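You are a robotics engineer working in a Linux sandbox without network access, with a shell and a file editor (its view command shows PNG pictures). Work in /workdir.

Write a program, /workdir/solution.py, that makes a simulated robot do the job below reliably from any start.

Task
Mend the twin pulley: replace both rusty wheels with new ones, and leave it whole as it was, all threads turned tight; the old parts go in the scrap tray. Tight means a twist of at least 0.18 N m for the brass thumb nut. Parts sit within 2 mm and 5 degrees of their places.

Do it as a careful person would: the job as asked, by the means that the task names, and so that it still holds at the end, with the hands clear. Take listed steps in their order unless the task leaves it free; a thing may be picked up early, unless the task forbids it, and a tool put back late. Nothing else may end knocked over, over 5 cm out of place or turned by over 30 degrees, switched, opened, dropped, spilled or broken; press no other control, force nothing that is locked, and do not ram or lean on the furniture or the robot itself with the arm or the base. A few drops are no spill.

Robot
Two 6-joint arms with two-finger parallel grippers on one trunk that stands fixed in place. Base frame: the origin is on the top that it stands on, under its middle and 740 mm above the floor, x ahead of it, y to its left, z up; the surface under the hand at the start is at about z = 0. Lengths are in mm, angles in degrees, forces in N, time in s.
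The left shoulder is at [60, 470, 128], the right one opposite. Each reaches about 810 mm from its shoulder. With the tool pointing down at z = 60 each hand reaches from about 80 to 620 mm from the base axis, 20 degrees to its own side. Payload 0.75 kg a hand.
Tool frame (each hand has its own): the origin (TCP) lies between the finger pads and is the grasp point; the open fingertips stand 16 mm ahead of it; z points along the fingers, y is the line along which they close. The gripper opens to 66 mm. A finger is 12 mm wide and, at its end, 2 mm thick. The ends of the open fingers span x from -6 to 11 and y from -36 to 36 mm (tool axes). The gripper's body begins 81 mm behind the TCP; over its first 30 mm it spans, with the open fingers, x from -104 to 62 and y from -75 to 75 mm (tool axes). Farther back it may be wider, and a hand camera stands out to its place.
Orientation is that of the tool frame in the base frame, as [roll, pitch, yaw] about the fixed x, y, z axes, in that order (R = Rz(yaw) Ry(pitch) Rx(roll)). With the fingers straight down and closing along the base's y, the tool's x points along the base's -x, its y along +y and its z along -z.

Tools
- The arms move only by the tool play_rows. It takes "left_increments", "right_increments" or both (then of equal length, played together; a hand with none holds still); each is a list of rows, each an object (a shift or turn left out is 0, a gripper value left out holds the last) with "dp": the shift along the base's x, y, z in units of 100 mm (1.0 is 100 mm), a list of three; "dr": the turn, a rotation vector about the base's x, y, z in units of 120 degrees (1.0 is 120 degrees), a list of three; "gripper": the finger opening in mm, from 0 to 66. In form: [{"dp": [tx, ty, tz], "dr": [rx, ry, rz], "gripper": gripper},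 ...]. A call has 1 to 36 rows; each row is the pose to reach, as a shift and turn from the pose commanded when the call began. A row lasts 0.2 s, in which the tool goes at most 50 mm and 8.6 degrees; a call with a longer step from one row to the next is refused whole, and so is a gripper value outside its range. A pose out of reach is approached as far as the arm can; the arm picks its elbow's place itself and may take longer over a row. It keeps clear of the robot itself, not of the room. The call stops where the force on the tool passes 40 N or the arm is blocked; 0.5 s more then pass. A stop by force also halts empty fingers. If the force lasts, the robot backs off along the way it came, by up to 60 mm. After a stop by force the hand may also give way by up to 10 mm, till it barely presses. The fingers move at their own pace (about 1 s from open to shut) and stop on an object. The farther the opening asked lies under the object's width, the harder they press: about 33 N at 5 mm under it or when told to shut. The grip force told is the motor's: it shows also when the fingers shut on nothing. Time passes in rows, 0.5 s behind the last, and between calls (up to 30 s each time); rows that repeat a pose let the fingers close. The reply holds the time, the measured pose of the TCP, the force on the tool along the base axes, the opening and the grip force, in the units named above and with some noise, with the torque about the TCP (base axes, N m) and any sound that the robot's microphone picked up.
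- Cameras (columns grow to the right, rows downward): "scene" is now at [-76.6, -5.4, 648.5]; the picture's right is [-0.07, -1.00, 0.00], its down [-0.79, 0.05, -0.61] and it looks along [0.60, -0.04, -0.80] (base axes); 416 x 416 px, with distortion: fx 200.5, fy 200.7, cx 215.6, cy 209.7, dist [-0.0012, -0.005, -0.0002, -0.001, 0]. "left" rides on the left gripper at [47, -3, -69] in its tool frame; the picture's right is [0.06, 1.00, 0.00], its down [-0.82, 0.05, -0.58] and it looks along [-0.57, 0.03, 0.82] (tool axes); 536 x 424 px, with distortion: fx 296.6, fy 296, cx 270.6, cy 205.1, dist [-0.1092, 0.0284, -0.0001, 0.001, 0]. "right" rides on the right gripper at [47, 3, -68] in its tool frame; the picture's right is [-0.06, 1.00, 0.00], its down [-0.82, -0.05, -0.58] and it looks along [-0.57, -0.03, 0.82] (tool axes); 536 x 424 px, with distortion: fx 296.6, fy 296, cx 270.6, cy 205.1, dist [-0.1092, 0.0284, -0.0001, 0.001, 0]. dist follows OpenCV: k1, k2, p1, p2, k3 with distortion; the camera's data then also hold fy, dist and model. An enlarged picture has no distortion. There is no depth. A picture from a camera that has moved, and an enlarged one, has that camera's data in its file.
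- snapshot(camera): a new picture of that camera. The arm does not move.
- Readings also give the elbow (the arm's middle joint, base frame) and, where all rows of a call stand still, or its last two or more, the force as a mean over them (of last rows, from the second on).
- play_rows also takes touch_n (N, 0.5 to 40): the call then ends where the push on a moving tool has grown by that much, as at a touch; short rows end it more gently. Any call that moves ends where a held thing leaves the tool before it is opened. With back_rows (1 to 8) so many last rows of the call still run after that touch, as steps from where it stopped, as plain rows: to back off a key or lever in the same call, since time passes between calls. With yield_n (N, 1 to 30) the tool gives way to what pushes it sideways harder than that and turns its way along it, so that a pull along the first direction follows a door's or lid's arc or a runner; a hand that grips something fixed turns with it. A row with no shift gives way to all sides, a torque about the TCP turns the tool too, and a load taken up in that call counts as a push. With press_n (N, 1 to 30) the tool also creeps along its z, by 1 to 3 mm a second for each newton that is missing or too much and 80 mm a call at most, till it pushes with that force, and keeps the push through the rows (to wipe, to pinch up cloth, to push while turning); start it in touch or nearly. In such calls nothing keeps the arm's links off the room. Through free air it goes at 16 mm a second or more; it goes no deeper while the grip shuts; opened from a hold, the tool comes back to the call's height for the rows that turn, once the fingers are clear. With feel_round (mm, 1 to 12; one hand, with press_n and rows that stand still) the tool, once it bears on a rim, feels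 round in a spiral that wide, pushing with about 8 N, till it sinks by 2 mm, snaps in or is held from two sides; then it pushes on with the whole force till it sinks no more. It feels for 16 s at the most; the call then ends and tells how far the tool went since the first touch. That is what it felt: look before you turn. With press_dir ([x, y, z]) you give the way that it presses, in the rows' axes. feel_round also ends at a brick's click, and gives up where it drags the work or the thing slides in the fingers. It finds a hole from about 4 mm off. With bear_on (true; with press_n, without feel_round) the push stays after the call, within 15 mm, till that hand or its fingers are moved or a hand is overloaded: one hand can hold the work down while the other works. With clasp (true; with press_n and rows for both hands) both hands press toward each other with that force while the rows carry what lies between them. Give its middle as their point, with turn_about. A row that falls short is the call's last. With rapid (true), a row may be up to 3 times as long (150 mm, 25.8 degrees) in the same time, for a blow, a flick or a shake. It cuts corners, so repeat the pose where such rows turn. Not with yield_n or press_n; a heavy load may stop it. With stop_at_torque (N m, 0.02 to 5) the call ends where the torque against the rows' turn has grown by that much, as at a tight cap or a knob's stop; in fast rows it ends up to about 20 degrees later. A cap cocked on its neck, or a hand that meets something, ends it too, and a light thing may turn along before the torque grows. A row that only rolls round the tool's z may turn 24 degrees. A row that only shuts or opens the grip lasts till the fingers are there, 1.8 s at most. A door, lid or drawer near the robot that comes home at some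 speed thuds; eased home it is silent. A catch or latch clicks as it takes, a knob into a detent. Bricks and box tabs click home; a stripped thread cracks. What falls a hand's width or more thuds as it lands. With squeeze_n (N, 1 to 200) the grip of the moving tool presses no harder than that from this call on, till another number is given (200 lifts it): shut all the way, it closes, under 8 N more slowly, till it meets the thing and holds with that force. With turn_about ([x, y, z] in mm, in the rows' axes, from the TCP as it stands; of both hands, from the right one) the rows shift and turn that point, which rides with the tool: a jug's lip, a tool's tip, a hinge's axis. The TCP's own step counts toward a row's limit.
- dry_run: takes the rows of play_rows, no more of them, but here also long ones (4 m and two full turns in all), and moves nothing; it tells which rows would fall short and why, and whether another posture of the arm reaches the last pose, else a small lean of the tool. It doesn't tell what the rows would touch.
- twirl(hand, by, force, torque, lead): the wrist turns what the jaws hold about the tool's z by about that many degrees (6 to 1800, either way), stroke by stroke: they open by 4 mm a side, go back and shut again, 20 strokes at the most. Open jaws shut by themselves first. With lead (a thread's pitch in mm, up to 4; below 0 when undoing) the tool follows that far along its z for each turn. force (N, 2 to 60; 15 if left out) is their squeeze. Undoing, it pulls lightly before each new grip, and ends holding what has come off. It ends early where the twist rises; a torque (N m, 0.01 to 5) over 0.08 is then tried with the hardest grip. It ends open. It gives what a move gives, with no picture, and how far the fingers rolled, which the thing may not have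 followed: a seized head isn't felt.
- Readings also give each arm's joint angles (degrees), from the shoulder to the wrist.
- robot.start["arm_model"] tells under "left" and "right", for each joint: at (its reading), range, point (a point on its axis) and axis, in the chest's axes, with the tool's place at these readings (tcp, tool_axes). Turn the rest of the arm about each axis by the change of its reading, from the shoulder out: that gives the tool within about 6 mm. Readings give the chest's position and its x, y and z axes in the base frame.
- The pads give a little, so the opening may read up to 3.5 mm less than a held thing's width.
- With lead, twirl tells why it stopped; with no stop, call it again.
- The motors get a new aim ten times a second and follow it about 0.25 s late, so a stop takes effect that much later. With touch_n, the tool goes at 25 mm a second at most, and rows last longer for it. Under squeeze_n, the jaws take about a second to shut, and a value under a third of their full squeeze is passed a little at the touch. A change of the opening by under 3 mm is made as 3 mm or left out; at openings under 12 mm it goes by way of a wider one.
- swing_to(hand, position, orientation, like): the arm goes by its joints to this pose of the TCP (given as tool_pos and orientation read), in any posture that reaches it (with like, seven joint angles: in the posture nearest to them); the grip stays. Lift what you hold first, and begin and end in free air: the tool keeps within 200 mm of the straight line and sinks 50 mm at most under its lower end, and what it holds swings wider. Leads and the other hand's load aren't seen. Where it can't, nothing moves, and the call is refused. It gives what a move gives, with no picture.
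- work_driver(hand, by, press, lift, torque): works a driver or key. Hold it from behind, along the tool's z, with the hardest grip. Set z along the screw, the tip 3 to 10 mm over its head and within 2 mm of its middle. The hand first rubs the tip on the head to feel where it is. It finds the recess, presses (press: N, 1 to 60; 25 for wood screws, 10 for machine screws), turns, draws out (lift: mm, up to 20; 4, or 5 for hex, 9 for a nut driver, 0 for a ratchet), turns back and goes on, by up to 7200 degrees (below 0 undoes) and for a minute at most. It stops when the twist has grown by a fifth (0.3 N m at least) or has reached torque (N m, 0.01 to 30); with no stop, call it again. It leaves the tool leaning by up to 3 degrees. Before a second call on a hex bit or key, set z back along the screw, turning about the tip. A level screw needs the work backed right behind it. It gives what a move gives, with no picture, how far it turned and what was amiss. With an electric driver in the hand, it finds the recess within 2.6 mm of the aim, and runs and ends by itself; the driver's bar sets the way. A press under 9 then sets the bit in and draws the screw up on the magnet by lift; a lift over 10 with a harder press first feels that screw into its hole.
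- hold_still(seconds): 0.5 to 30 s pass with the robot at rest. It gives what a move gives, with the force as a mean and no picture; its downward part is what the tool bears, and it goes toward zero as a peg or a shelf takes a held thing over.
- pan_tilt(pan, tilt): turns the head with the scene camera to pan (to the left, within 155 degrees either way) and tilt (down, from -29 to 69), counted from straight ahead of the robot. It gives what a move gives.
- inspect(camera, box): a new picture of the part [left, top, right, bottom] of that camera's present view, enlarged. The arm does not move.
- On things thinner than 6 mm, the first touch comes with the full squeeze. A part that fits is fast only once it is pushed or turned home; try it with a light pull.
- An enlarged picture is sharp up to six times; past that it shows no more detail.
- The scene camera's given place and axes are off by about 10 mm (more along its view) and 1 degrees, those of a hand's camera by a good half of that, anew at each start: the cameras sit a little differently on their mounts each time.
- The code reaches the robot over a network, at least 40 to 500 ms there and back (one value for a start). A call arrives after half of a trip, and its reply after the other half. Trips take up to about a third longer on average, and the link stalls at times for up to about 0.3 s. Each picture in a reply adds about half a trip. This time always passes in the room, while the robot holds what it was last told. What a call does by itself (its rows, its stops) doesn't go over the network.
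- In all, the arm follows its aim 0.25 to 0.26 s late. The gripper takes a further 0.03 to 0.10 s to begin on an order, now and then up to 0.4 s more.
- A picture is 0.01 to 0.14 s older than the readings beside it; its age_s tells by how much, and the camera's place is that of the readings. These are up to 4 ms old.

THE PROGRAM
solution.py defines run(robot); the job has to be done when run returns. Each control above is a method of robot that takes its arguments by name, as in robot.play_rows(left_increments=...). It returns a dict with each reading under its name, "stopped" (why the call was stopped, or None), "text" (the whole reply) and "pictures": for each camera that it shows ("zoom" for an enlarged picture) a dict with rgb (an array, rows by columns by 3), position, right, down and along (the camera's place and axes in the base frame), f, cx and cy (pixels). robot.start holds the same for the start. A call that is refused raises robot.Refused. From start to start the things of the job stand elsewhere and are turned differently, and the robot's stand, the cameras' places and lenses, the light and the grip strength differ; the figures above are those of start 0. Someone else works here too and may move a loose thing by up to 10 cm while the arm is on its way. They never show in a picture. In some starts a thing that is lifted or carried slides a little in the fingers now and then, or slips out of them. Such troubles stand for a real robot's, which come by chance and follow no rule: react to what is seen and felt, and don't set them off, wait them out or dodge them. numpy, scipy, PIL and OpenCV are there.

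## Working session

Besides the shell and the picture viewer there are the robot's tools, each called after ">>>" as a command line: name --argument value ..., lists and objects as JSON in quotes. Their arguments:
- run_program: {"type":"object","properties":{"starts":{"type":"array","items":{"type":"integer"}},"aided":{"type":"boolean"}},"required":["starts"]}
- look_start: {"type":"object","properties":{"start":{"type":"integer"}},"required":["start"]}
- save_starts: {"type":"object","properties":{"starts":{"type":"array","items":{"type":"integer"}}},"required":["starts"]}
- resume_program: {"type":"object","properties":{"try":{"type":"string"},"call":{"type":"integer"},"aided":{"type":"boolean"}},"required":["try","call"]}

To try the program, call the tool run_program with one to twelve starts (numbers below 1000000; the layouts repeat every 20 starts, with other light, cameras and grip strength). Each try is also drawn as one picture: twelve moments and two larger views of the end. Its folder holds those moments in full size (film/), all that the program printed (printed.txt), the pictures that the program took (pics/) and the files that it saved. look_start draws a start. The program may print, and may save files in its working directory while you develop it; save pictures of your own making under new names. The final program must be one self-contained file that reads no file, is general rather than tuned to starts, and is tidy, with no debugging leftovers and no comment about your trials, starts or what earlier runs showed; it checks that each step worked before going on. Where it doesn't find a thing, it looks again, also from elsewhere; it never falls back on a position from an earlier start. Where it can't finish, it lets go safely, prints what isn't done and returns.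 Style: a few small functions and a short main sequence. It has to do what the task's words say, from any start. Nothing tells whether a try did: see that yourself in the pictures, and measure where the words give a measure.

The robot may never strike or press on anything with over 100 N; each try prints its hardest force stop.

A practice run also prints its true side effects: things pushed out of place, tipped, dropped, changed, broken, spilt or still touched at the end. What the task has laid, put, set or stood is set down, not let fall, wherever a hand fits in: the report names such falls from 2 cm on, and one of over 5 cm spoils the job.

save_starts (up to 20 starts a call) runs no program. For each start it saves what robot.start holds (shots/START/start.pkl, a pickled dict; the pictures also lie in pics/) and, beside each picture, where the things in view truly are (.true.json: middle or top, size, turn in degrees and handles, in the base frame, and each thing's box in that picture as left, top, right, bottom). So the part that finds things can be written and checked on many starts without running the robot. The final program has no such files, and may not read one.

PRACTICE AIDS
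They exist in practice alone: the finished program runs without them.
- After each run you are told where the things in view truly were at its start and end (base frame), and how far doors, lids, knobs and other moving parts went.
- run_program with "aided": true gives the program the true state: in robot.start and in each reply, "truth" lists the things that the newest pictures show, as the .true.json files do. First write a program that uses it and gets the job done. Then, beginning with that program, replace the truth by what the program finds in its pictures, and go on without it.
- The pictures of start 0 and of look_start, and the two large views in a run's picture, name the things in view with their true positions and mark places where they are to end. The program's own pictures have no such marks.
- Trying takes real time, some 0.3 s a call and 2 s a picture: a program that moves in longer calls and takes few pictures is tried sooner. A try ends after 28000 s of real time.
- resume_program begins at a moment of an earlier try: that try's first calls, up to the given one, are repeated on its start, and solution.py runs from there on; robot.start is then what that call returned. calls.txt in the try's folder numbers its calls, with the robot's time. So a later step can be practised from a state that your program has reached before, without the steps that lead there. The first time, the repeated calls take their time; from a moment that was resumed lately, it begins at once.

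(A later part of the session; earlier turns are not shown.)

```bash
cd /workdir; for s in 161 165 167; do echo == $s; grep -E 'PRINT|glean|pinched|draw ' runs/022_start$s/say.txt | cut -c1-150; done; for s in 168 169 170 171 172; do echo == $s; grep -E 'PRINT|glean|pinched|draw ' runs/022_start$s/say.txt | sed 's/the force on the tool passed its limit/FORCE/; s/ (the readings.*//; s/  */ /g' | cut -c1-125 | head -34; done
```

```text
== 161
[297] PRINT the new wheel slipped in the right hand
[626] PRINT the brass thumb nut is tightened with 0.36 N m
== 165
[201] PRINT the steel collar slipped in the left hand
[290] PRINT the new wheel is no longer under the hand
[627] PRINT the brass thumb nut is tightened with 0.36 N m
== 167
[601] PRINT the brass thumb nut is tightened with 0.35 N m
== 168
[291] draw [0.3 1. ] [ 202.2 -295. 28.8] [ 206.3 -295.8 23.2] [-0.6 -1.2 5.9]
[307] PRINT the right arm was stopped in row 4 (right hand): FORCE at 49 N
[316] glean [444. 21.] left 170.00 [ 0.3 -0.1 -0.9] 75.98 [([441.0, 22.0, 4.0], 0), ([331.0, 99.0, 4.0], 0)]
[324] pinched 20.70 [438.9 26.8 20.1] [-0.2 1.6 3.4]
[394] PRINT the steel collar is no longer under the hand
[403] glean [ 309. -231.] right 90.00 [ 0. 0. -1.] 98.49 [([309.0, -223.0, 4.0], 0), ([331.0, 99.0, 4.0], 0)]
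[418] pinched 20.70 [ 306.3 -220. 17.4] [-0.3 0.1 0.5]
[566] PRINT the brass thumb nut slipped in the right hand
[586] PRINT the right arm was stopped in row 10 (right hand): FORCE at 40 N
[615] PRINT the right arm was unable to get there
[616] PRINT row 10 steps farther than a row can; nothing moved
[616] PRINT row 10 steps farther than a row can; nothing moved
[616] PRINT row 10 steps farther than a row can; nothing moved
[616] PRINT row 10 steps farther than a row can; nothing moved
[616] PRINT row 10 steps farther than a row can; nothing moved
[616] PRINT row 10 steps farther than a row can; nothing moved
[635] PRINT the brass thumb nut slipped in the right hand
[659] PRINT the right arm was unable to get there
[679] glean [ 333. -273.] right 160.00 [ 0. 0. -1.] 95.86 [([309.0, -249.0, 19.0], 0)]
[694] pinched 0.00 [ 325. -271.6 17.2] [-2.4 -1.8 2.7]
[713] PRINT the rusty wheel slipped in the right hand
[721] glean [ 342. -111.] right 50.00 [ 0. 0. -1.] 99.94 [([326.0, -103.0, 19.0], 0)]
[730] pinched 0.00 [ 341.1 -108.3 29.6] [-0.8 -1. 2. ]
[751] PRINT the right arm was unable to get there
[772] glean [378. -99.] right 170.00 [ 0. 0. -1.] 95.99 [([374.0, -92.0, 15.0], 90)]
[782] pinched 13.70 [ 374.6 -100.1 17.3] [-0.8 -1.1 2.2]
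[839] glean [345. -96.] right 50.00 [ 0. 0. -1.] 99.91 [([343.0, -93.0, 15.0], 90)]
[851] pinched 13.70 [342.3 -93.2 17.6] [ 0. -0.2 3. ]
[925] glean [ 342. -105.] right 50.00 [ 0. 0. -1.] 99.93 [([339.0, -99.0, 15.0], 90)]
[937] pinched 13.30 [ 336.6 -103.5 17.5] [-1.2 0.7 1.3]
[1004] glean [351. -93.] right 50.00 [ 0. 0. -1.] 99.93 [([346.0, -87.0, 15.0], 90)]
[1016] pinched 13.70 [346.8 -88.6 17.6] [0.3 0.3 4.6]
[1020] PRINT the brass thumb nut slipped in the right hand
[1029] glean [348. -93.] right 50.00 [ 0. 0. -1.] 99.92 [([344.0, -89.0, 15.0], 90)]
== 169
[332] PRINT the steel collar is nowhere to be seen
[340] glean [513. 108.] left 170.00 [ 0.5 -0.1 -0.9] 52.27 [([525.0, 116.0, 11.0], 90), ([241.0, -204.0, 4.0], 0)]
[349] pinched 0.00 [508.2 117.5 17.5] [-2.7 4. 2.9]
[359] draw [1. 0.] [534.9 123.6 38.6] [536.5 127.7 41.5] [-0.9 0. 3. ]
[389] PRINT the steel collar is nowhere to be seen
[397] glean [ 621. -120.] right 40.00 [ 0.4 0.3 -0.9] -69.86 [([528.0, 133.0, 11.0], 90), ([241.0, -204.0, 4.0], 0)]
[408] pinched 0.00 [ 609. -111.1 16.4] [-4.4 2.3 7.1]
[433] PRINT the steel collar is nowhere to be seen
[441] glean [ 678. -294.] right 240.00 [ 0.3 0.4 -0.9] -10.45 [([528.0, 133.0, 11.0], 90), ([241.0, -204.0, 4.0], 0)]
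[451] pinched 0.00 [ 672.3 -288.3 12.5] [0.9 0.5 5.8]
[466] draw [1. 0.] [ 384.9 -124.3 36.1] [ 383.1 -121.3 38.1] [-2. -1. 5.9]
[484] draw [-0. -1.] [ 368.9 -160.2 27.7] [ 371.9 -152.2 38.1] [-1. -3.3 3.6]
[508] draw [1. 0.] [ 382.5 -114.4 36.1] [ 381.4 -110.9 39.4] [-0.6 -1.3 4.9]
[556] PRINT the right hand missed the steel collar
[565] glean [ 678. -288.] right 240.00 [ 0.3 0.4 -0.9] -9.85 [([528.0, 133.0, 11.0], 90), ([241.0, -204.0, 4.0], 0)]
[575] pinched 0.00 [ 669.3 -295. 13. ] [0.1 0.3 0. ]
[577] PRINT the right arm was unable to get there
[585] glean [ 678. -288.] right 30.00 [ 0.3 0.2 -0.9] -29.21 [([528.0, 133.0, 11.0], 90), ([241.0, -204.0, 4.0], 0)]
[595] pinched 0.00 [ 660.7 -285. 15.9] [2.3 2.1 1.9]
[622] PRINT the steel collar is nowhere to be seen
[663] PRINT the left arm was stopped in row 6 (left hand): FORCE at 42 N
[672] glean [441. 33.] left 210.00 [ 0. 0. -1.] 96.67 [([454.0, 42.0, 7.0], 0)]
[682] pinched 0.00 [427.4 29.8 18.9] [ 0.5 -0.4 0.4]
[778] PRINT the right arm was stopped in row 18 (right hand): FORCE at 54 N
[778] PRINT row 12 steps farther than a row can; nothing moved
[778] PRINT row 12 steps farther than a row can; nothing moved
[778] PRINT row 12 steps farther than a row can; nothing moved
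[778] PRINT row 12 steps farther than a row can; nothing moved
[778] PRINT row 12 steps farther than a row can; nothing moved
[778] PRINT row 12 steps farther than a row can; nothing moved
[778] PRINT row 12 steps farther than a row can; nothing moved
[778] PRINT row 12 steps farther than a row can; nothing moved
[793] PRINT the brass thumb nut slipped in the right hand
[803] glean [ 390. -186.] right 80.00 [ 0. 0. -1.] 97.45 [([345.0, -56.0, 55.0], 90)]
== 170
[432] PRINT the right arm was stopped in row 11 (right hand): FORCE at 47 N
[463] PRINT the right arm was stopped in row 19 (right hand): FORCE at 40 N
[543] PRINT row 10 steps farther than a row can; nothing moved
[570] PRINT row 15 steps farther than a row can; nothing moved
[677] PRINT the rusty wheel is nowhere to be seen
[685] glean [174. 114.] left 270.00 [ 0. 0. -1.] 99.42 [([142.0, -340.0, 6.0], 0), ([247.0, -269.0, 6.0], 0), ([190.0, -40.0,
[697] pinched 0.00 [167.7 101.3 21.2] [-1.7 -1.2 2.6]
[723] PRINT the rusty wheel is nowhere to be seen
[731] glean [168. 114.] right 80.00 [ 0. 0.2 -1. ] 99.99 [([142.0, -340.0, 6.0], 0), ([247.0, -269.0, 6.0], 0), ([190.0, -40.
[740] pinched 0.00 [169.8 108.7 19.2] [-0.3 -2.4 6.4]
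[767] PRINT the rusty wheel is nowhere to be seen
[775] glean [168. 114.] left 270.00 [ 0. 0. -1.] 98.98 [([142.0, -340.0, 6.0], 0), ([247.0, -269.0, 6.0], 0), ([190.0, -40.0,
[786] PRINT the left arm was stopped in row 1 (left hand): the held thing left the tool; the commanded pose is now the measur
[795] glean [513. -81.] right 80.00 [ 0. 0.2 -1. ] -66.50 [([142.0, -340.0, 6.0], 0), ([247.0, -269.0, 6.0], 0), ([190.0, -40
[800] pinched 0.00 [521.6 -70.9 52.4] [-3.9 0.2 4.5]
[825] PRINT the rusty wheel is nowhere to be seen
== 171
[411] PRINT the right arm was stopped in row 20 (right hand): FORCE at 50 N
[411] PRINT row 14 steps farther than a row can; nothing moved
[411] PRINT row 14 steps farther than a row can; nothing moved
[411] PRINT row 14 steps farther than a row can; nothing moved
[411] PRINT row 14 steps farther than a row can; nothing moved
[411] PRINT row 14 steps farther than a row can; nothing moved
[411] PRINT row 14 steps farther than a row can; nothing moved
[411] PRINT row 14 steps farther than a row can; nothing moved
[411] PRINT row 14 steps farther than a row can; nothing moved
[432] PRINT the brass thumb nut slipped in the right hand
[442] glean [ 261. -231.] right 60.00 [ 0. 0. -1.] 91.00 []
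[457] pinched 0.00 [ 254.4 -230.7 18.6] [-4.1 1.3 5.5]
[503] PRINT the rusty wheel slipped in the right hand
[511] glean [ 264. -231.] right 60.00 [ 0. 0. -1.] 90.95 []
[526] pinched 0.00 [ 259.8 -234.3 18. ] [0.4 0.3 0.7]
[565] PRINT the brass thumb nut is nowhere to be seen
[573] glean [ 264. -231.] right 60.00 [ 0. 0. -1.] 90.95 []
[589] pinched 0.00 [ 259.2 -238.4 18. ] [-0.6 1.4 -0.2]
[628] PRINT the brass thumb nut is nowhere to be seen
[636] glean [ 264. -231.] right 60.00 [ 0. 0. -1.] 90.95 []
[652] pinched 0.00 [ 259.1 -232.5 18. ] [ 0.1 0.9 -0.3]
[693] PRINT the brass thumb nut is nowhere to be seen
[701] glean [ 264. -228.] right 70.00 [ 0. 0. -1.] 90.67 []
[717] pinched 0.00 [ 258.1 -234.1 18. ] [-0.2 0.4 -0.4]
[762] PRINT the brass thumb nut is nowhere to be seen
[770] glean [ 264. -228.] right 70.00 [ 0. 0. -1.] 90.67 []
[786] pinched 0.00 [ 259.4 -232.9 18. ] [ 0. -1. -0.1]
[831] PRINT the brass thumb nut is nowhere to be seen
[839] glean [ 267. -228.] right 70.00 [ 0. 0. -1.] 88.48 []
[854] pinched 0.00 [ 262.9 -232.8 18.2] [ 0.6 -0.1 -0.2]
[893] PRINT the brass thumb nut is nowhere to be seen
[901] glean [ 264. -228.] right 70.00 [ 0. 0. -1.] 90.67 []
[917] pinched 0.00 [ 258.6 -232.7 18. ] [-0.4 -0.3 -0.2]
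[958] PRINT the brass thumb nut is nowhere to be seen
== 172
[190] PRINT the right arm was unable to get there
[329] PRINT the right arm was unable to get there
[339] glean [429. 12.] left 190.00 [ 0.2 0. -1. ] 96.09 [([438.0, 16.0, 4.0], 180), ([341.0, 189.0, 4.0], 180)]
[348] pinched 0.00 [417.4 11.4 17.4] [ 0.5 -1.9 3.5]
[354] PRINT the left arm was unable to get there
[362] glean [435. 12.] left 180.00 [ 0.2 -0. -1. ] 95.70 [([443.0, 18.0, 4.0], 180), ([341.0, 189.0, 4.0], 180)]
[372] pinched 20.40 [439.5 13.6 17.2] [ 1.7 -1.8 4.5]
[516] PRINT the brass thumb nut is nowhere to be seen
[524] glean [318. 180.] left 30.00 [ 0. 0. -1.] 89.12 [([-278.0, 1952.0, -725.0], 90)]
[536] pinched 0.00 [324.9 185.6 17.9] [-1.8 2.1 3.3]
[626] PRINT the brass thumb nut is no longer under the hand
[635] glean [318. 180.] left 330.00 [ 0. 0. -1.] 94.25 [([-278.0, 1952.0, -725.0], 90)]
[648] pinched 0.00 [315.3 183.7 18.1] [0.1 0.9 5.7]
[691] PRINT the brass thumb nut is nowhere to be seen
[699] glean [318. 180.] left 330.00 [ 0. 0. -1.] 85.60 [([-278.0, 1952.0, -725.0], 90)]
[712] pinched 0.00 [321.5 181.6 18.2] [1.1 1.7 1.7]
[753] PRINT the brass thumb nut is nowhere to be seen
[766] PRINT the right arm was unable to get there
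[788] PRINT the right arm was unable to get there
[895] draw [1. 0.] [358.9 272.2 42.7] [364.6 272.6 54.1] [ 0.3 -0.2 1.2]
[917] PRINT the left hand missed the rusty wheel
[926] glean [321. 171.] left 270.00 [-0. -0.5 -0.9] 89.73 []
[939] pinched 0.00 [318.9 160.5 21.9] [ 0.2 -0.1 -0.3]
[966] PRINT the rusty wheel is nowhere to be seen
[974] glean [321. 171.] left 90.00 [-0. -0.3 -0.9] 84.76 []
[986] pinched 0.00 [316.9 167.2 18.6] [-0.7 0.8 0.6]
[1013] PRINT the rusty wheel is nowhere to be seen
[1021] glean [321. 171.] left 220.00 [ 0. 0. -1.] 71.47 []
[1032] pinched 0.00 [318.7 167.3 23.8] [-0.1 -0.2 0.6]
[1059] PRINT the rusty wheel is nowhere to be seen
```

```bash
cd /workdir; ls; wc -l src/*.py; cat build.sh; cat src/a_geom.py src/b_view.py
```

```text
build.sh
dev
pics
runs
shots
solution.py
src
start0
  213 src/a_geom.py
  170 src/b_view.py
  290 src/c_hand.py
  303 src/d_bench.py
  428 src/e_job.py
 1404 total
#!/bin/bash
cd /workdir
if [ "$1" = final ]; then cat src/[a-z]_*.py | grep -v '#D$' > solution.py; else cat src/[a-z]_*.py dev/harness.py $1 > solution.py; fi
python3 -c "import ast;ast.parse(open('solution.py').read())" && wc -l solution.py
"""Mend the twin pulley: take it apart, swap the rusty wheels for new ones and build it up again.

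Poses are 4 x 4 matrices in mm and degrees.  The joint readings are only roughly true, so every fine move is
guided by a hand camera: edge models of the fingers, the pulley and the parts are fitted to its pictures.
"""
from contextlib import suppress
from dataclasses import dataclass
from itertools import product

import cv2
import numpy as np
from numpy.linalg import inv, norm
from scipy.spatial.transform import Rotation


class Trouble(Exception):
    """A step did not work."""


# ---------------------------------------------------------------- poses

def pose(p=(0, 0, 0), turn=np.eye(3)):
    T = np.eye(4)
    T[:3, :3], T[:3, 3] = turn, p
    return T


def spin(vector):
    return Rotation.from_rotvec(vector, degrees=True).as_matrix()


def rotvec(turn):
    return Rotation.from_matrix(turn).as_rotvec(degrees=True)


def upright(p, yaw=0.0):
    return pose(p, spin([0, 0, yaw]))


def raised(T, dz):
    return pose((0, 0, dz)) @ T


def apply(T, points):
    return np.asarray(points, float) @ T[:3, :3].T + T[:3, 3]


def yaw_of(T):
    return np.degrees(np.arctan2(T[1, 0], T[0, 0]))


def tilt_of(T):
    return np.degrees(np.arccos(np.clip(abs(T[2, 2]), 0, 1)))


def on_edge(T):
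    return tilt_of(T) > 65


def pitch_of(T, facing):
    """How far the z axis leans the way that facing points."""
    ahead, _, up = T[:3, 2] @ spin([0, 0, facing])
    return np.degrees(np.arctan2(ahead, up))


def wrapped(angle, period=360):
    return (angle + period / 2) % period - period / 2


def between(A, B, share):
    turn = rotvec(B[:3, :3] @ A[:3, :3].T)
    return pose(A[:3, 3] + share * (B[:3, 3] - A[:3, 3]), spin(share * turn) @ A[:3, :3])


# ---------------------------------------------------------------- shapes

def line(a, b, count):
    """Samples of a straight edge: rows of point and direction."""
    a, b = np.array(a, float), np.array(b, float)
    share = np.arange(1, count + 1)[:, None] / (count + 1)
    return np.c_[a + share * (b - a), np.tile((b - a) / norm(b - a), (count, 1))]


def ring(radius, z, count, x=0.0, y=0.0):
    angle = (np.arange(count) + 0.5) * 2 * np.pi / count
    c, s = np.cos(angle), np.sin(angle)
    return np.c_[x + radius * c, y + radius * s, z + 0 * c, -s, c, 0 * c]


def outline(box, step, posts=0):
    """The top edges of a box (x0, x1, y0, y1, z0, z1), and its upright edges down to a depth of posts."""
    x0, x1, y0, y1, _, z = box
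    corners = np.array([(x0, y0, z), (x1, y0, z), (x1, y1, z), (x0, y1, z)])
    edges = [line(a, b, int(norm(b - a) / step)) for a, b in zip(corners, np.roll(corners, 1, 0))]
    return np.vstack(edges + [line(a, a - (0, 0, posts), int(posts / step)) for a in corners if posts])


@dataclass(eq=False)
class Shape:
    """Edges to look for, and the boxes and upright drums (x, y, radius, z0, z1) that hide edges."""
    edges: np.ndarray
    size: tuple
    boxes: tuple = ()
    drums: tuple = ()

    @property
    def round(self):
        return self.size[0] == self.size[1]

    def posed(self, middle, yaw, pitch):
        return upright(middle, yaw) @ pose(turn=spin([0, pitch, 0])) @ pose((0, 0, -self.size[2] / 2))

    def half_height(self, place):
        return abs(place[2, :3]) @ self.size / 2

    def resting(self, spot, yaw, pitch):
        """Its pose when it touches a level surface with its middle over that spot."""
        place = self.posed(spot, yaw, pitch)
        return raised(place, self.half_height(place))

    def looks(self, place):
        """The shape to look for at that pose: of a disc on its edge only the tread shows well."""
        if not on_edge(place):
            return self
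        _, _, radius, z0, z1 = self.drums[0]
        rims = np.vstack([ring(radius, z, 60) for z in (z0, z1)])
        return Shape(rims[rims[:, :2] @ place[2, :2] > 0.4 * radius], self.size, drums=self.drums)

    def tread(self):
        """What a disc on its edge covers, seen from above."""
        length, width = 0.9 * self.size[0], self.size[2]
        return Shape(None, (length, width, length / 2), ((-length / 2, length / 2, -width / 2, width / 2, 0, 1),))

    def gap(self, place, xy, level=0.0):
        """How far these points lie, seen from above, from all of the shape that stands higher than level."""
        local, level = (xy - place[:2, 3]) @ spin([0, 0, yaw_of(place)])[:2, :2], level - place[2, 3]
        outside = [np.maximum(box[0:4:2] - local, local - box[1:4:2]) for box in self.boxes]
        gaps = [norm(way.clip(0), axis=-1) + way.max(-1).clip(None, 0) for way in outside]
        gaps += [norm(local - (x, y), axis=-1) - radius for x, y, radius, _, _ in self.drums]
        return np.min([np.where(solid[-1] > level, gap, 1000) for solid, gap in zip(self.boxes + self.drums, gaps)], axis=0)

    def hides(self, eye, points, skin=0.4):
        way = np.where(abs(eye - points) < 1e-9, 1e-9, eye - points)
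        hit = np.zeros(len(points), bool)
        for box in self.boxes:
            t0, t1 = (np.array(box[0::2]) + skin - points) / way, (np.array(box[1::2]) - skin - points) / way
            hit |= np.minimum(t0, t1).max(1).clip(0) < np.maximum(t0, t1).min(1).clip(None, 1)
        for x, y, radius, z0, z1 in self.drums:
            off, run = points[:, :2] - (x, y), (way[:, :2] ** 2).sum(1)
            mid = -(off * way[:, :2]).sum(1) / run
            half = np.sqrt((mid ** 2 - ((off ** 2).sum(1) - (radius - skin) ** 2) / run).clip(0))
            t0, t1 = (z0 + skin - points[:, 2]) / way[:, 2], (z1 - skin - points[:, 2]) / way[:, 2]
            hit |= np.maximum(mid - half, np.minimum(t0, t1)).clip(0) < np.minimum(mid + half, np.maximum(t0, t1)).clip(None, 1)
        return hit


def frame_shape():
    """The pulley's fixed frame: board, base plate, clamps, brass tabs, two pins and the threaded stud."""
    board, base = (-40, 39.7, -114.8, 114.8, 0, 20), (-26, 16.5, -75, 75, 20, 26.2)
    clamps = [(-17.9, -0.2, y, y + 35.7, 26, 29.3) for y in (-104.9, 69.2)]
    tabs = [(18.1, 21.9, y0, y1, 20, 56.6) for y0, y1 in ((-97.9, -65.4), (-13.9, 13.9), (65.4, 97.9))]
    edges = [outline(board, 4), outline(base, 5)] + [outline(b, 2.5) for b in clamps] + [outline(b, 2.5, 22) for b in tabs]
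    drums = [(0, -PIN_Y, 4, 26, PIN_TOP), (0, PIN_Y, 4, 26, PIN_TOP), (0, 0, 8, 26, 49), (0, 0, 4, 49, STUD_TOP)]
    return Shape(np.vstack(edges), (80, 230, 57), (board, base, *clamps, *tabs), tuple(drums))


def disc_shape(drums, rings):
    """A turned part from its drums (radius, z0, z1), the widest first, and its round edges (radius, z)."""
    radius, _, height = drums[0]
    edges = [ring(r, z, int(12 + 3 * r)) for r, z in rings]
    return Shape(np.vstack(edges), (2 * radius, 2 * radius, height), drums=tuple((0, 0, *drum) for drum in drums))


def cover_shape():
    box = (-62, 62, -16.5, 16.5, 0, 8)
    return Shape(np.vstack([outline(box, 2.5)] + [ring(4.2, 8, 20, x) for x in (-PIN_Y, 0, PIN_Y)]), (124, 33, 8), (box,))


def covered_frame_shape():
    box = (-16.5, 16.5, -62, 62, 49, 57)
    edges = [FRAME.edges, outline(box, 3), outline(box[:5] + (49,), 5)] + [ring(4.2, 57, 20, 0, y) for y in (-PIN_Y, PIN_Y)]
    return Shape(np.vstack(edges), FRAME.size, (*FRAME.boxes, box), FRAME.drums)


def tray_shape():
    rim = [line((-75, y, 28), (75, y, 28), 36) for y in (-60, 60)] + [line((x, -50, 28), (x, 50, 28), 30) for x in (-85, 85)]
    walls = [(-85, 85, y, y + 5, 0, 28) for y in (-60, 55)] + [(x, x + 5, -60, 60, 0, 28) for x in (-85, 80)]
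    return Shape(np.vstack(rim), (170, 120, 28), ((-85, 85, -60, 60, 0, TRAY_FLOOR), *walls))


def finger_corners(opening, side):
    """Outline of one finger as the hand camera sees it, in the tool frame: outer edge, tip, inner edge."""
    corners = np.array([(13.7, 12.6, -9), (8.7, 1.6, 16), (8.7, 0, 16), (-1.1, 0, 15.9), (-17.3, 4.5, -29.1)])
    return (corners + (0, opening / 2 - 0.05, 0)) * (1, side, 1)


def finger_hull(opening):
    """Points round both fingers, from their tips up, in the tool frame."""
    return [(x, side * (opening / 2 + out), TIP - up) for up in (0, 8, 18, 30, 45) for side in (-1, 1)
            for x in (-1.1 - 0.36 * up, 3.8, 8.7 + 0.2 * up) for out in (0, 1.6 + 0.44 * up)]


def finger_shape(opening):
    both = [finger_corners(opening, side) for side in (-1, 1)]
    return Shape(np.vstack([line(c[i], c[i + 1], n) for c in both for i, n in ((0, 16), (2, 10), (3, 20))]), ())


PIN_Y, PIN_TOP, STUD_TOP, TRAY_FLOOR, TIP = 40.0, 57.0, 67.0, 4.0, 16.0
FRAME, COVER, TRAY = frame_shape(), cover_shape(), tray_shape()
COVERED_FRAME = covered_frame_shape()
WHEEL = disc_shape([(25, 0, 12)], [(25, 12), (25, 0), (19, 12), (4.2, 12)])
COLLAR = disc_shape([(11, 0, 8)], [(11, 8), (4.3, 8)])
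NUT = disc_shape([(15, 3, 14), (9, 0, 3)], [(14.15, 14), (4.35, 14), (14.15, 3), (9, 0), (4.35, 0)])

# ---------------------------------------------------------------- pictures

class View:
    """One picture with its camera; T is the camera's pose and blind marks pixels that the fingers cover."""
    PAD = 120

    def __init__(self, picture):
        self.rgb = np.asarray(picture["rgb"], np.float32)
        u, _, v = np.linalg.svd(np.array([picture[k] for k in ("right", "down", "along")], float).T)
        self.T = pose(picture["position"], u @ v)
        self.f = np.array([picture["f"], picture.get("fy", picture["f"])])
        self.c = np.array([picture["cx"], picture["cy"]])
        self.dist = np.array(picture.get("dist", np.zeros(5)), float)
        self.size = np.array(self.rgb.shape[1::-1])
        self.tone = cv2.GaussianBlur(16 * np.sqrt(self.rgb + 6), (0, 0), 0.8)
        self.blind = np.zeros(self.rgb.shape[:2], np.uint8)
        self.edge_maps = None

    def project(self, points):
        """Pixels of points given in the camera's frame."""
        x, y = np.moveaxis(points[..., :2] / points[..., 2:].clip(1), -1, 0)
        k1, k2, p1, p2 = self.dist[:4]
        r = np.minimum(x * x + y * y, 2.0)
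        gain = 1 + k1 * r + k2 * r * r
        return self.c + self.f * np.stack([x * gain + 2 * p1 * x * y + p2 * (r + 2 * x * x),
                                           y * gain + 2 * p2 * x * y + p1 * (r + 2 * y * y)], -1)

    def shows(self, pixels):
        index = pixels.clip(0, self.size - 1).astype(int)
        return (pixels > 3).all(-1) & (pixels < self.size - 4).all(-1) & (self.blind[index[..., 1], index[..., 0]] == 0)

    def trace(self, T, edges):
        """Pixels of the edge samples of a thing whose pose in the camera's frame is T, and their normals."""
        pixels = self.project(apply(T, edges[:, :3]))
        way = self.project(apply(T, edges[:, :3] + 0.1 * edges[:, 3:])) - pixels
        return pixels, way[:, ::-1] * (-1, 1) / (norm(way, axis=1, keepdims=True) + 1e-12)

    def visible(self, shape, T, blockers):
        """The edge samples in sight; blockers are pairs of shape and pose in the camera's frame."""
        points = apply(T, shape.edges[:, :3])
        keep = self.shows(self.project(points))
        for other, place in [(shape, T), *blockers]:
            back = inv(place)
            keep &= ~other.hides(back[:3, 3], apply(back, points), 0.4 if other is shape else -0.7)
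        return shape.edges[keep]

    def faces(self, shape, T, blockers):
        """Whether a flat thing's face is turned to the camera and mostly in sight."""
        exposed = np.sum(~shape.hides(inv(T)[:3, 3], shape.edges[:, :3]))
        return abs(T[:3, 2] @ T[:3, 3]) > 0.57 * norm(T[:3, 3]) and len(self.visible(shape, T, blockers)) > 0.5 * exposed

    def cross(self, pixels, normals, reach):
        """Distance along each normal to the likeliest edge, and that edge's contrast."""
        steps = np.arange(-reach - 1, reach + 1.01, 0.5)
        profile = 0
        for aside in range(-2, 3):
            at = (pixels + aside * normals[:, ::-1] * (1, -1))[:, None] + steps[:, None] * normals[:, None]
            profile += cv2.remap(self.tone, at.astype(np.float32), None, cv2.INTER_LINEAR, borderMode=cv2.BORDER_REPLICATE) / 5
        slope, steps = norm(profile[:, 2:] - profile[:, :-2], axis=2), steps[2:-2]
        before, mid, after = slope[:, :-2], slope[:, 1:-1], slope[:, 2:]
        score = ((mid > before) & (mid >= after)) * np.sqrt(mid) * np.exp(-0.8 * (steps / reach) ** 2)
        best = np.arange(len(pixels)), score.argmax(1)
        fine = 0.25 * (before - after)[best] / np.minimum((before - 2 * mid + after)[best], -1e-6)
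        return steps[best[1]] + fine.clip(-0.5, 0.5), mid[best] * (score[best] > 0)

    def fit(self, shape, guess, doubt, blockers=(), start=None):
        """Pose in the camera's frame that lays the shape's edges on the picture's, and the share that then agree.
        doubt tells how far off the guess may be: mm and degrees along and about the shape's own axes."""
        T, prior = guess if start is None else start, np.diag(1 / np.array(doubt, float) ** 2)
        for reach in (10, 6, 4, 3, 2):
            edges = self.visible(shape, T, blockers)
            if len(edges) < 12:
                return guess, 0.0
            pixels, normals = self.trace(T, edges)
            gap, contrast = self.cross(pixels, normals, reach)
            nudged = [self.project(apply(T @ pose(d[:3], spin(d[3:])), edges[:, :3])) for d in 0.01 * np.eye(6)]
            slope = np.stack([((p - pixels) * normals).sum(1) / 0.01 for p in nudged], 1)
            gone = inv(guess) @ T
            gone, step = np.r_[gone[:3, 3], rotvec(gone[:3, :3])], np.zeros(6)
            for width in (reach / 2, reach / 3, *[reach / 5] * 4):
                weight = (contrast / 10).clip(0, 1) / (1 + ((gap - slope @ step) / width) ** 2) / (reach / 2) ** 2
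                step = np.linalg.solve(slope.T * weight @ slope + prior, slope.T * weight @ gap - prior @ gone)
            T = T @ pose(step[:3], spin(step[3:]))
        return T, float(np.mean((abs(gap - slope @ step) < 1) & (contrast > 3)))

    def seek(self, shape, T, span, blockers=()):
        """The shift of up to span pixels at which the shape's edges meet the most contrast, with its score."""
        if self.edge_maps is None:
            gx, gy = cv2.Sobel(self.tone, -1, 1, 0) / 4, cv2.Sobel(self.tone, -1, 0, 1) / 4
            across = [norm(gx * np.cos(a) + gy * np.sin(a), axis=2).astype(np.float32) for a in np.arange(12) * np.pi / 12]
            maps = [np.sqrt((across[k] - across[k - 6] - 1).clip(0, 25)) * (self.blind == 0) for k in range(12)]
            self.edge_maps = [np.pad(cv2.GaussianBlur(m, (0, 0), 1.5), self.PAD) for m in maps]
        pixels, normals = self.trace(T, self.visible(shape, T, blockers))
        bins = np.round(np.arctan2(normals[:, 1], normals[:, 0]) * 12 / np.pi).astype(int) % 12
        score = np.zeros((2 * span + 1,) * 2, np.float32)
        for (u, v), k in zip(np.round(pixels).astype(int) + self.PAD, bins):
            score += self.edge_maps[k][v - span:v + span + 1, u - span:u + span + 1]
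        return np.array(np.unravel_index(score.argmax(), score.shape)[::-1]) - span, score.max() / max(len(pixels), 12)

    def search(self, shape, guess, doubt, span, turns=((0, 0, 0),), scales=(1,), tries=3, blockers=()):
        """Fits, the best first, for a guess that may be off by span pixels, by these turns and by these scales."""
        fits, starts = [self.fit(shape, guess, doubt, blockers)], []
        for turn in turns if fits[0][1] < 0.85 else ():
            for scale in scales:
                T = pose((scale - 1) * guess[:3, 3]) @ guess @ pose(turn=spin(turn))
                shift, score = self.seek(shape, T, span, blockers)
                depth = np.median(apply(T, shape.edges[:, :3])[:, 2])
                starts.append((score, pose((*(shift * depth / self.f), 0)) @ T))
        fits += [self.fit(shape, guess, doubt, blockers, T) for _, T in sorted(starts, key=lambda s: -s[0])[:tries]]
        return sorted(fits, key=lambda fit: -fit[1])


class Plan:
    """Pictures redrawn as a map of the table: rows run along x, columns along y.  The mat is blue-green, so
    all that is warmer in colour stands on it.  The robot's own mast is left out."""
    CELL = 3.0
    GRID = np.stack(np.meshgrid(np.arange(-150, 680, CELL), np.arange(-720, 640, CELL), indexing="ij"), -1)

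    def __init__(self, views, level=8.0):
        self.seen, self.colour = np.zeros(self.GRID.shape[:2], bool), np.zeros((*self.GRID.shape[:2], 3), np.float32)
        for view in views:
            points = apply(inv(view.T), np.insert(self.GRID, 2, level, axis=-1))
            pixels = view.project(points)
            seen = view.shows(pixels) & (points[..., 2] > 10)
            colour = cv2.remap(cv2.GaussianBlur(view.rgb, (0, 0), 1.0) + 6, pixels.astype(np.float32), None, cv2.INTER_LINEAR)
            self.colour[seen] = np.log(colour[seen])
            self.seen |= seen
        self.seen &= (self.GRID[..., 0] > 55) | (abs(self.GRID[..., 1]) > 65)
        warmth = self.colour[..., 0] - self.colour[..., 1]
        warmth -= np.percentile(warmth[self.seen], 25)
        self.filled = ((warmth - 0.09) / 0.12).clip(0, 1) * self.seen
        self.red = ((warmth - 0.7) / 0.2).clip(0, 1) * self.seen

    def novelty(self, earlier):
        """For each cell, how much a small patch round it differs from an earlier map by the same camera."""
        near = np.ones((3, 3), np.uint8)
        colour = self.colour - np.median((self.colour - earlier.colour)[self.seen], axis=0)
        change = np.maximum(colour - cv2.dilate(earlier.colour, near), cv2.erode(earlier.colour, near) - colour).max(-1)
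        new = ((change - 0.06) / 0.1).clip(0, 1) * self.seen * earlier.seen
        return cv2.GaussianBlur(new, (0, 0), 2.5) - cv2.GaussianBlur(new, (0, 0), 10)

    @classmethod
    def cells(cls, xy):
        index = np.clip((xy - cls.GRID[0, 0]) / cls.CELL, 0, np.array(cls.GRID.shape[:2]) - 1).astype(int)
        return index[..., 0], index[..., 1]

    def match(self, layer, shape, yaw):
        """For each cell, how well the shape's footprint stands out there in the layer: 1 is perfect."""
        rim, skip = 5 + 0.1 * shape.size[1], 0.3 * shape.size[2]
        steps = np.arange(-int(max(shape.size) / 3.5 + 3), int(max(shape.size) / 3.5 + 3) + 1) * self.CELL
        gap = shape.gap(upright((0, 0, 0), yaw), np.stack(np.meshgrid(steps, steps, indexing="ij"), -1))
        means = []
        for kernel, layer in ((gap < -1, layer), ((gap > skip) & (gap < skip + rim), self.filled)):
            kernel = (kernel / kernel.sum()).astype(np.float32)
            total, seen = (cv2.filter2D(a.astype(np.float32), -1, kernel, borderType=cv2.BORDER_CONSTANT) for a in (layer, self.seen))
            means.append(np.where(seen > 0.5, total / seen.clip(0.1), np.nan))
        return np.nan_to_num(means[0] - means[1], nan=-1.0)

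    def find(self, shape, red=False, yaw=0.0, bonus=0.0):
        """Likely places of a thing, the best first; yaw tells its two ends apart."""
        layer = self.red if red else self.filled * (1 - 0.7 * self.red)
        yaws = [yaw] if shape.round else yaw + np.arange(-90, 90, 3.0)
        scores = np.array([self.match(layer, shape, a) for a in yaws])
        best, places = scores.max(0) + bonus, []
        while best.max() > 0.45 and len(places) < 4:
            cell = np.unravel_index(best.argmax(), best.shape)
            places.append(upright((*self.GRID[cell], 0), yaws[scores[:, cell[0], cell[1]].argmax()]))
            best[shape.gap(places[-1], self.GRID) < shape.size[1] / 2 - 6] = 0
        return places
```

```bash
cd /workdir; cat src/c_hand.py
```

```text
# ---------------------------------------------------------------- the arms

JOINTS = [0, 1, 3, 4, 5, 6]
DEAD_BAND, DEAD_BAND_PER_MM = np.array([0.24, 0.17, 0.3, 0.11, 0.13, 0.3]), np.array([0, 12, 6, 0, 0, 0]) / 1e4
HOVER, WIDE_OPEN, REACH, ELBOW_ROOM = 112.0, 66.0, 565.0, 135.0


def pointing_down(p, yaw=0.0):
    """A tool pose with the fingers down; yaw is the way that the hand camera faces."""
    return pose(p, spin([0, 0, yaw]) @ np.diag([-1.0, 1.0, -1.0]))


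class Chain:
    """Kinematics of one arm."""

    def __init__(self, start, name):
        model, chest = start["arm_model"][name], np.array(start["chest position"])
        self.at, self.range = np.array(model["at"])[JOINTS], np.array(model["range"], float)[JOINTS]
        self.range[5] = -np.inf, np.inf
        self.points = np.array(model["point"])[JOINTS] + chest
        self.axes = np.array([a / norm(a) for a in np.array(model["axis"])[JOINTS]])
        u, _, v = np.linalg.svd(np.array(model["tool_axes"]).T)
        self.tool = pose(np.array(model["tcp"]) + chest, u @ v)

    def forward(self, angles):
        """The tool's pose, and how it shifts and turns per degree of each joint."""
        T, axes, points = np.eye(4), [], []
        for axis, point, turn in zip(self.axes, self.points, spin(self.axes * (angles - self.at)[:, None])):
            axes.append(T[:3, :3] @ axis)
            points.append(apply(T, point))
            T = T @ pose(point - turn @ point, turn)
        T = T @ self.tool
        return T, np.c_[np.radians(np.cross(axes, T[:3, 3] - points)), axes].T

    def solve(self, T, angles):
        """Joint angles near the given ones for a tool pose, or as close to it as the arm gets."""
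        for _ in range(40):
            now, jacobian = self.forward(angles)
            miss = np.r_[T[:3, 3] - now[:3, 3], rotvec(T[:3, :3] @ now[:3, :3].T)]
            if abs(miss).max() < 0.003:
                break
            step = np.linalg.solve(jacobian.T @ jacobian + 0.003 * np.eye(6), jacobian.T @ miss)
            angles = np.clip(angles + step * min(1, 15 / abs(step).max()), *self.range.T)
        return angles


class Hand:
    """One arm with its gripper and camera.  Poses given and returned are true ones, as far as they are known:
    shift and bend correct the readings, lead is how far each joint's command is ahead of the joint, and room is
    a map of the distance to tall things."""

    def __init__(self, robot, name, room):
        self.robot, self.name, self.side, self.room = robot, name, 1 if name == "left" else -1, room
        self.chain = Chain(robot.start, name)
        self.shoulder = self.chain.points[1, :2]
        self.stated_mount = self.mount = inv(self.chain.tool) @ View(robot.start["pictures"][name]).T
        self.shift, self.bend, self.lead = np.zeros(3), np.zeros(6), np.zeros(6)
        self.part, self.held, self.width = None, np.eye(4), 0.0
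        self.read(robot.start)
        self.command = self.chain.solve(pointing_down(self.tool[:3, 3]), self.angles)

    def read(self, reply):
        name = self.name
        turn = Rotation.from_euler("xyz", reply[name + "_orientation"], degrees=True).as_matrix()
        self.angles = self.chain.solve(pose(reply[name + "_tool_pos"], turn), np.array(reply[name + "_joint angles"])[JOINTS])
        self.opening, self.squeeze = reply[name + "_grip_width"], reply[name + "_gripper_force"]
        self.push, self.twist = reply[name + "_force"][2], reply[name + "_ft_torque"][2]
        self.force = np.array(reply[name + "_force"])  #D

    @property
    def tool(self):
        return pose(self.shift) @ self.chain.forward(self.angles + self.bend)[0]

    @property
    def load(self):
        """The pose of the held part, or of the tool if it is empty."""
        return self.tool @ self.held

    @property
    def pitch(self):
        """How far the held part is from lying face up while the fingers point down."""
        return pitch_of(pointing_down((0, 0, 0)) @ self.held, 0)

    @property
    def grips(self):
        """Whether the fingers still press on what they took."""
        return self.opening > self.width - 4 and self.squeeze > 3

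    def angles_for(self, T, near):
        return self.chain.solve(pose(-self.shift) @ T, near + self.bend) - self.bend

    def distance(self, xy):
        return norm(xy - self.shift[:2] - self.shoulder, axis=-1)

    def reaches(self, xy, stretch=0.0):
        """Whether the fingers get to these points of the table without meeting the mast or the shoulder."""
        past_mast = (xy[..., 0] > 115) | (self.side * xy[..., 1] > -20) & (norm(xy, axis=-1) > 75)
        return past_mast & (self.distance(xy) > 125) & (self.distance(xy) < REACH + stretch)

    def bearing(self, xy):
        way = xy - self.shift[:2] - self.shoulder
        return np.degrees(np.arctan2(way[1], way[0]))

    def rates(self):
        """How the load shifts per degree of each joint."""
        T, jacobian = self.chain.forward(self.angles + self.bend)
        return jacobian[:3] + np.radians(np.cross(jacobian[3:].T, T[:3, :3] @ self.held[:3, 3])).T

    def above(self, T, height):
        """The pose from which a dip by this height ends at T."""
        pivot = pose(self.chain.points[1] + self.shift)
        x, y = (T - pivot)[:2, 3]
        return pivot @ pose(turn=spin(np.degrees(height / (x * x + y * y)) * np.array([y, -x, 0]))) @ inv(pivot) @ T

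    def correct(self, camera):
        """Take this as the camera's true pose at the present readings."""
        tool = camera @ inv(self.mount)
        for _ in range(3):
            T, jacobian = self.chain.forward(self.angles + self.bend)
            self.bend[3:] += np.linalg.solve(jacobian[3:, 3:], rotvec(tool[:3, :3] @ T[:3, :3].T))
        self.shift = tool[:3, 3] - self.chain.forward(self.angles + self.bend)[0][:3, 3]

    def look(self):
        """A picture from the hand's camera; it also shows how a held part lies in the fingers."""
        view = View(self.robot.snapshot(camera=self.name)["pictures"][self.name])
        angles = self.chain.solve(view.T @ inv(self.stated_mount), self.angles)
        self.angles, self.lead = angles, self.lead + self.angles - angles
        view.T = self.tool @ self.mount
        for side in (-1, 1):
            pixels = view.project(apply(inv(self.mount), finger_corners(self.opening, side)))
            pixels[[0, 4]] += 4 * (pixels[[0, 4]] - pixels[[1, 3]])
            cv2.fillConvexPoly(view.blind, cv2.convexHull(pixels.astype(np.int32)), 1)
        view.blind = cv2.dilate(view.blind, np.ones((9, 9), np.uint8))
        if self.part:
            T, agree = view.search(self.part.shape.looks(self.part.place), inv(self.mount) @ self.held, (3, 1, 2, 1, 2.5, 1), 35)[0]
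            trace('held', view, self.part.shape, T, agree, self.mount @ T, self.held)  #D
            if agree > 0.45:
                self.held = self.mount @ T
        return view

    def calibrate(self):
        """Find how the camera sits on the hand from where it sees the fingers."""
        view = View(self.robot.snapshot(camera=self.name)["pictures"][self.name])
        T, agree = view.search(finger_shape(self.opening), inv(self.stated_mount), (10, 10, 10, 0.5, 0.5, 0.5), 90,
                               scales=np.arange(0.7, 1.5, 0.03), tries=6)[0]
        say('mount', self.name, round(agree, 2), inv(T)[:3, 3])  #D
        if agree > 0.88:
            self.mount = inv(T)
        return agree > 0.88

    def play(self, steps, opening=None, **options):
        """Play rows that change the joints' commands by these steps, each counted from the present command."""
        commands = self.command + np.array(steps)
        for first in range(0, len(steps), 36):
            start, slack, came_from = self.chain.forward(self.command)[0], self.command - self.angles - self.lead, self.load
            poses = [self.chain.forward(command)[0] for command in commands[first:first + 36]]
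            rows = [{"dp": list((T - start)[:3, 3] / 100), "dr": list(rotvec(T[:3, :3] @ start[:3, :3].T) / 120)} for T in poses]
            if opening is not None:
                rows[0]["gripper"] = float(opening)
            reply = self.robot.play_rows(**{self.name + "_increments": rows}, **options)
            self.read(reply)
            self.command = commands[first + len(rows) - 1]
            self.lead = self.command - self.angles - slack
            if reply["stopped"] or "out of reach" in reply["text"]:
                say('stopped', reply["stopped"], [v for k, v in reply.items() if 'reach' in k])  #D
                self.command, self.lead = self.angles, np.zeros(6)
            if self.part and self.part.state != "seated" and not self.grips:
                self.lose(came_from)
            if reply["stopped"] or norm((self.chain.forward(self.angles)[0] - poses[-1])[:3, 3]) > 40:
                raise Trouble(f"the {self.name} arm was {reply['stopped'] or 'unable to get there'}")

    def lose(self, came_from):
        """Deal with a part that has turned in the fingers or left them, a little way back from where they stopped."""
        part, self.part = self.part, None
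        with suppress(Trouble):
            self.play([np.zeros(6)] * 5)
        way = (came_from - self.load)[:2, 3]
        part.state, part.place = "lost", upright((*(self.load[:2, 3] + way * 40 / max(40, norm(way))), 0), yaw_of(self.load))
        self.width = max(8, self.opening)
        self.part, self.held = (part, self.held) if self.grips else (None, np.eye(4))
        raise Trouble(f"the {part.name} slipped in the {self.name} hand")

    def drive(self, path, pressing=False, **options):
        """Take the joints through these angles.  Each command leads its joint by the dead band of its friction;
        a greater lead, which presses on something, is kept only if asked for."""
        steps, lead, angles, easing = [], self.lead, self.angles, 0 if pressing else 1
        band = DEAD_BAND + DEAD_BAND_PER_MM * norm(self.chain.forward(path[-1])[0][:2, 3] - self.shoulder)
        for target in path:
            lead = np.clip(lead + 4 * (target - angles), np.minimum(-band, lead + easing), np.maximum(band, lead - easing))
            steps.append(target - self.angles + lead - self.lead)
            angles = target
        self.play(steps, **options)
        if not pressing:
            self.lead = (self.lead.clip(-band, band) + lead) / 2

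    def detour(self, start, goal, shares):
        """Sideways shifts from the straight line between two points that keep the gripper away from tall things."""
        run = goal - start
        sizes = np.array([(a, b) for a in np.linspace(-0.5, 0.5, 41) for b in np.linspace(-0.15, 0.15, 7)]) * (norm(run) > 50)
        shifts = (sizes @ np.sin(np.pi * np.outer((1, 2), shares)))[..., None] * (-run[1], run[0])
        xy = start + shares[:, None] * run + shifts
        wanting = (ELBOW_ROOM - self.room[Plan.cells(xy)]).clip(0) + (self.distance(xy) - REACH).clip(0)
        return shifts[(wanting ** 3 / 50 + 0.1 * norm(shifts, axis=-1) ** 2).sum(1).argmin()]

    def move(self, goal, pace=None, **options):
        """Take the tool to the goal at up to pace mm a row; the wrist rolls the way that it can."""
        start, way, shares = self.tool, [self.angles], np.linspace(0, 1, 17)
        shifts = self.detour(start[:2, 3], goal[:2, 3], shares)
        poses = np.array([pose((*shift, 0)) @ between(start, goal, share) for shift, share in zip(shifts, shares)])
        for T in poses[1:]:
            way.append(self.angles_for(T, way[-1]))
        way, length = np.array(way), norm(np.diff(poses[:, :3, 3], axis=0), axis=1).sum()
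        way[:, 5] = np.linspace(way[0, 5], wrapped(way[-1, 5]), len(way))
        turn = abs(way[-1] - way[0])[[0, 5]].sum() + tilt_of(inv(start) @ goal)
        count = int(1.5 * max(length / (pace or (24 if self.part else 45)), turn / 20)) + 2
        time = np.arange(1, count + 1) / count
        path = np.array([np.interp(time * time * (3 - 2 * time), shares, joint) for joint in way.T]).T
        self.drive(path, rapid=True, **options)

    def carry(self, goal, pace=None):
        self.move(goal @ inv(self.held), pace)

    def nudge(self, aside=(0, 0), down=0.0, pressing=True):
        """Shift the load a little, sideways by the wrist and down by the shoulder: a joint on its own goes
        exactly where several would stick and slip."""
        rates, step = self.rates(), np.zeros(6)
        step[3:5], step[1] = np.linalg.solve(rates[:2, 3:5], aside), -down / rates[2, 1]
        self.drive([self.angles + step / 2, self.angles + step], pressing)

    def feel(self, depth, force=6.0):
        """Dip by depth in small steps, or rise if it is negative; tells whether something resisted on the way."""
        way, goal, free = np.sign(depth), self.load[2, 3] - depth, np.clip(self.push, -3, 3)
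        step = self.distance(self.load[:2, 3]) / 110
        for _ in range(int(abs(depth) / step) + 4):
            left = way * (self.load[2, 3] - goal)
            if left < 0.7:
                return False
            self.nudge(down=way * min(left, step))
            if way * (self.push - free) > force:
                break
        say('felt', self.load[2, 3] - goal, self.force)  #D
        self.nudge(pressing=False)
        return True

    def line_up(self, aim, look, gap, tolerance):
        """Hold the load about gap over the pose that aim gives, and nudge it until a look shows that a dip will end there."""
        self.carry(self.above(aim(), gap + 2), pace=12)
        for _ in range(8):
            look()
            height = (self.load - aim())[2, 3]
            goal = self.above(aim(), height)
            miss, askew = (goal - self.load)[:2, 3], norm(rotvec((inv(goal) @ self.load)[:3, :3]))
            say('line', miss, height, askew)  #D
            if not gap - 2.5 < height < gap + 9 or askew > 2 or norm(miss) > 6:
                self.carry(self.above(aim(), gap + 2))
            elif norm(miss) > tolerance:
                self.nudge(miss, max(0, height - gap - 1), pressing=False)
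            else:
                break

    def roll(self, by, pace=22.0):
        """Turn the load about its own axis, counter-clockwise from above, by the wrist alone; a push or pull stays."""
        count = int(abs(by) / pace) + 1
        steps = np.outer(np.arange(1, count + 1) / count, np.eye(6)[5]) * by * np.sign(self.chain.forward(self.angles)[1][5, 5])
        for step in steps:
            drift = pose(self.shift) @ self.chain.forward(self.angles + self.bend + step)[0] @ self.held - self.load
            step[3:5] = np.linalg.solve(self.rates()[:2, 3:5], -drift[:2, 3])
        self.play(steps, rapid=pace > 8)

    def rise(self, pace=None):
        """Go straight up to the height at which the hand travels."""
        if self.tool[2, 3] < HOVER - 8:
            self.move(raised(self.tool, HOVER - self.tool[2, 3]), pace)

    def take(self, part, facing):
        """Shut the fingers on a part that lies between them."""
        self.play([np.zeros(6)], opening=0)
        say('take', part.name, self.opening, (inv(self.tool) @ part.place)[:3, 3], self.force)  #D
        if not -5 < self.opening - part.shape.size[1] < (0.1 if part.state == "fallen" else 2.5):
            self.play([np.zeros(6)], opening=part.opening)
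            part.state = "seated" if part.state == "seated" else "lost"
            raise Trouble(f"the {self.name} hand missed the {part.name}")
        self.part, self.width, self.held = part, self.opening, inv(self.tool) @ part.squared(facing)
        self.held[1, 3] = 0

    def release(self):
        part, self.part, self.held = self.part, None, np.eye(4)
        self.play([np.zeros(6)], opening=part.opening)
```

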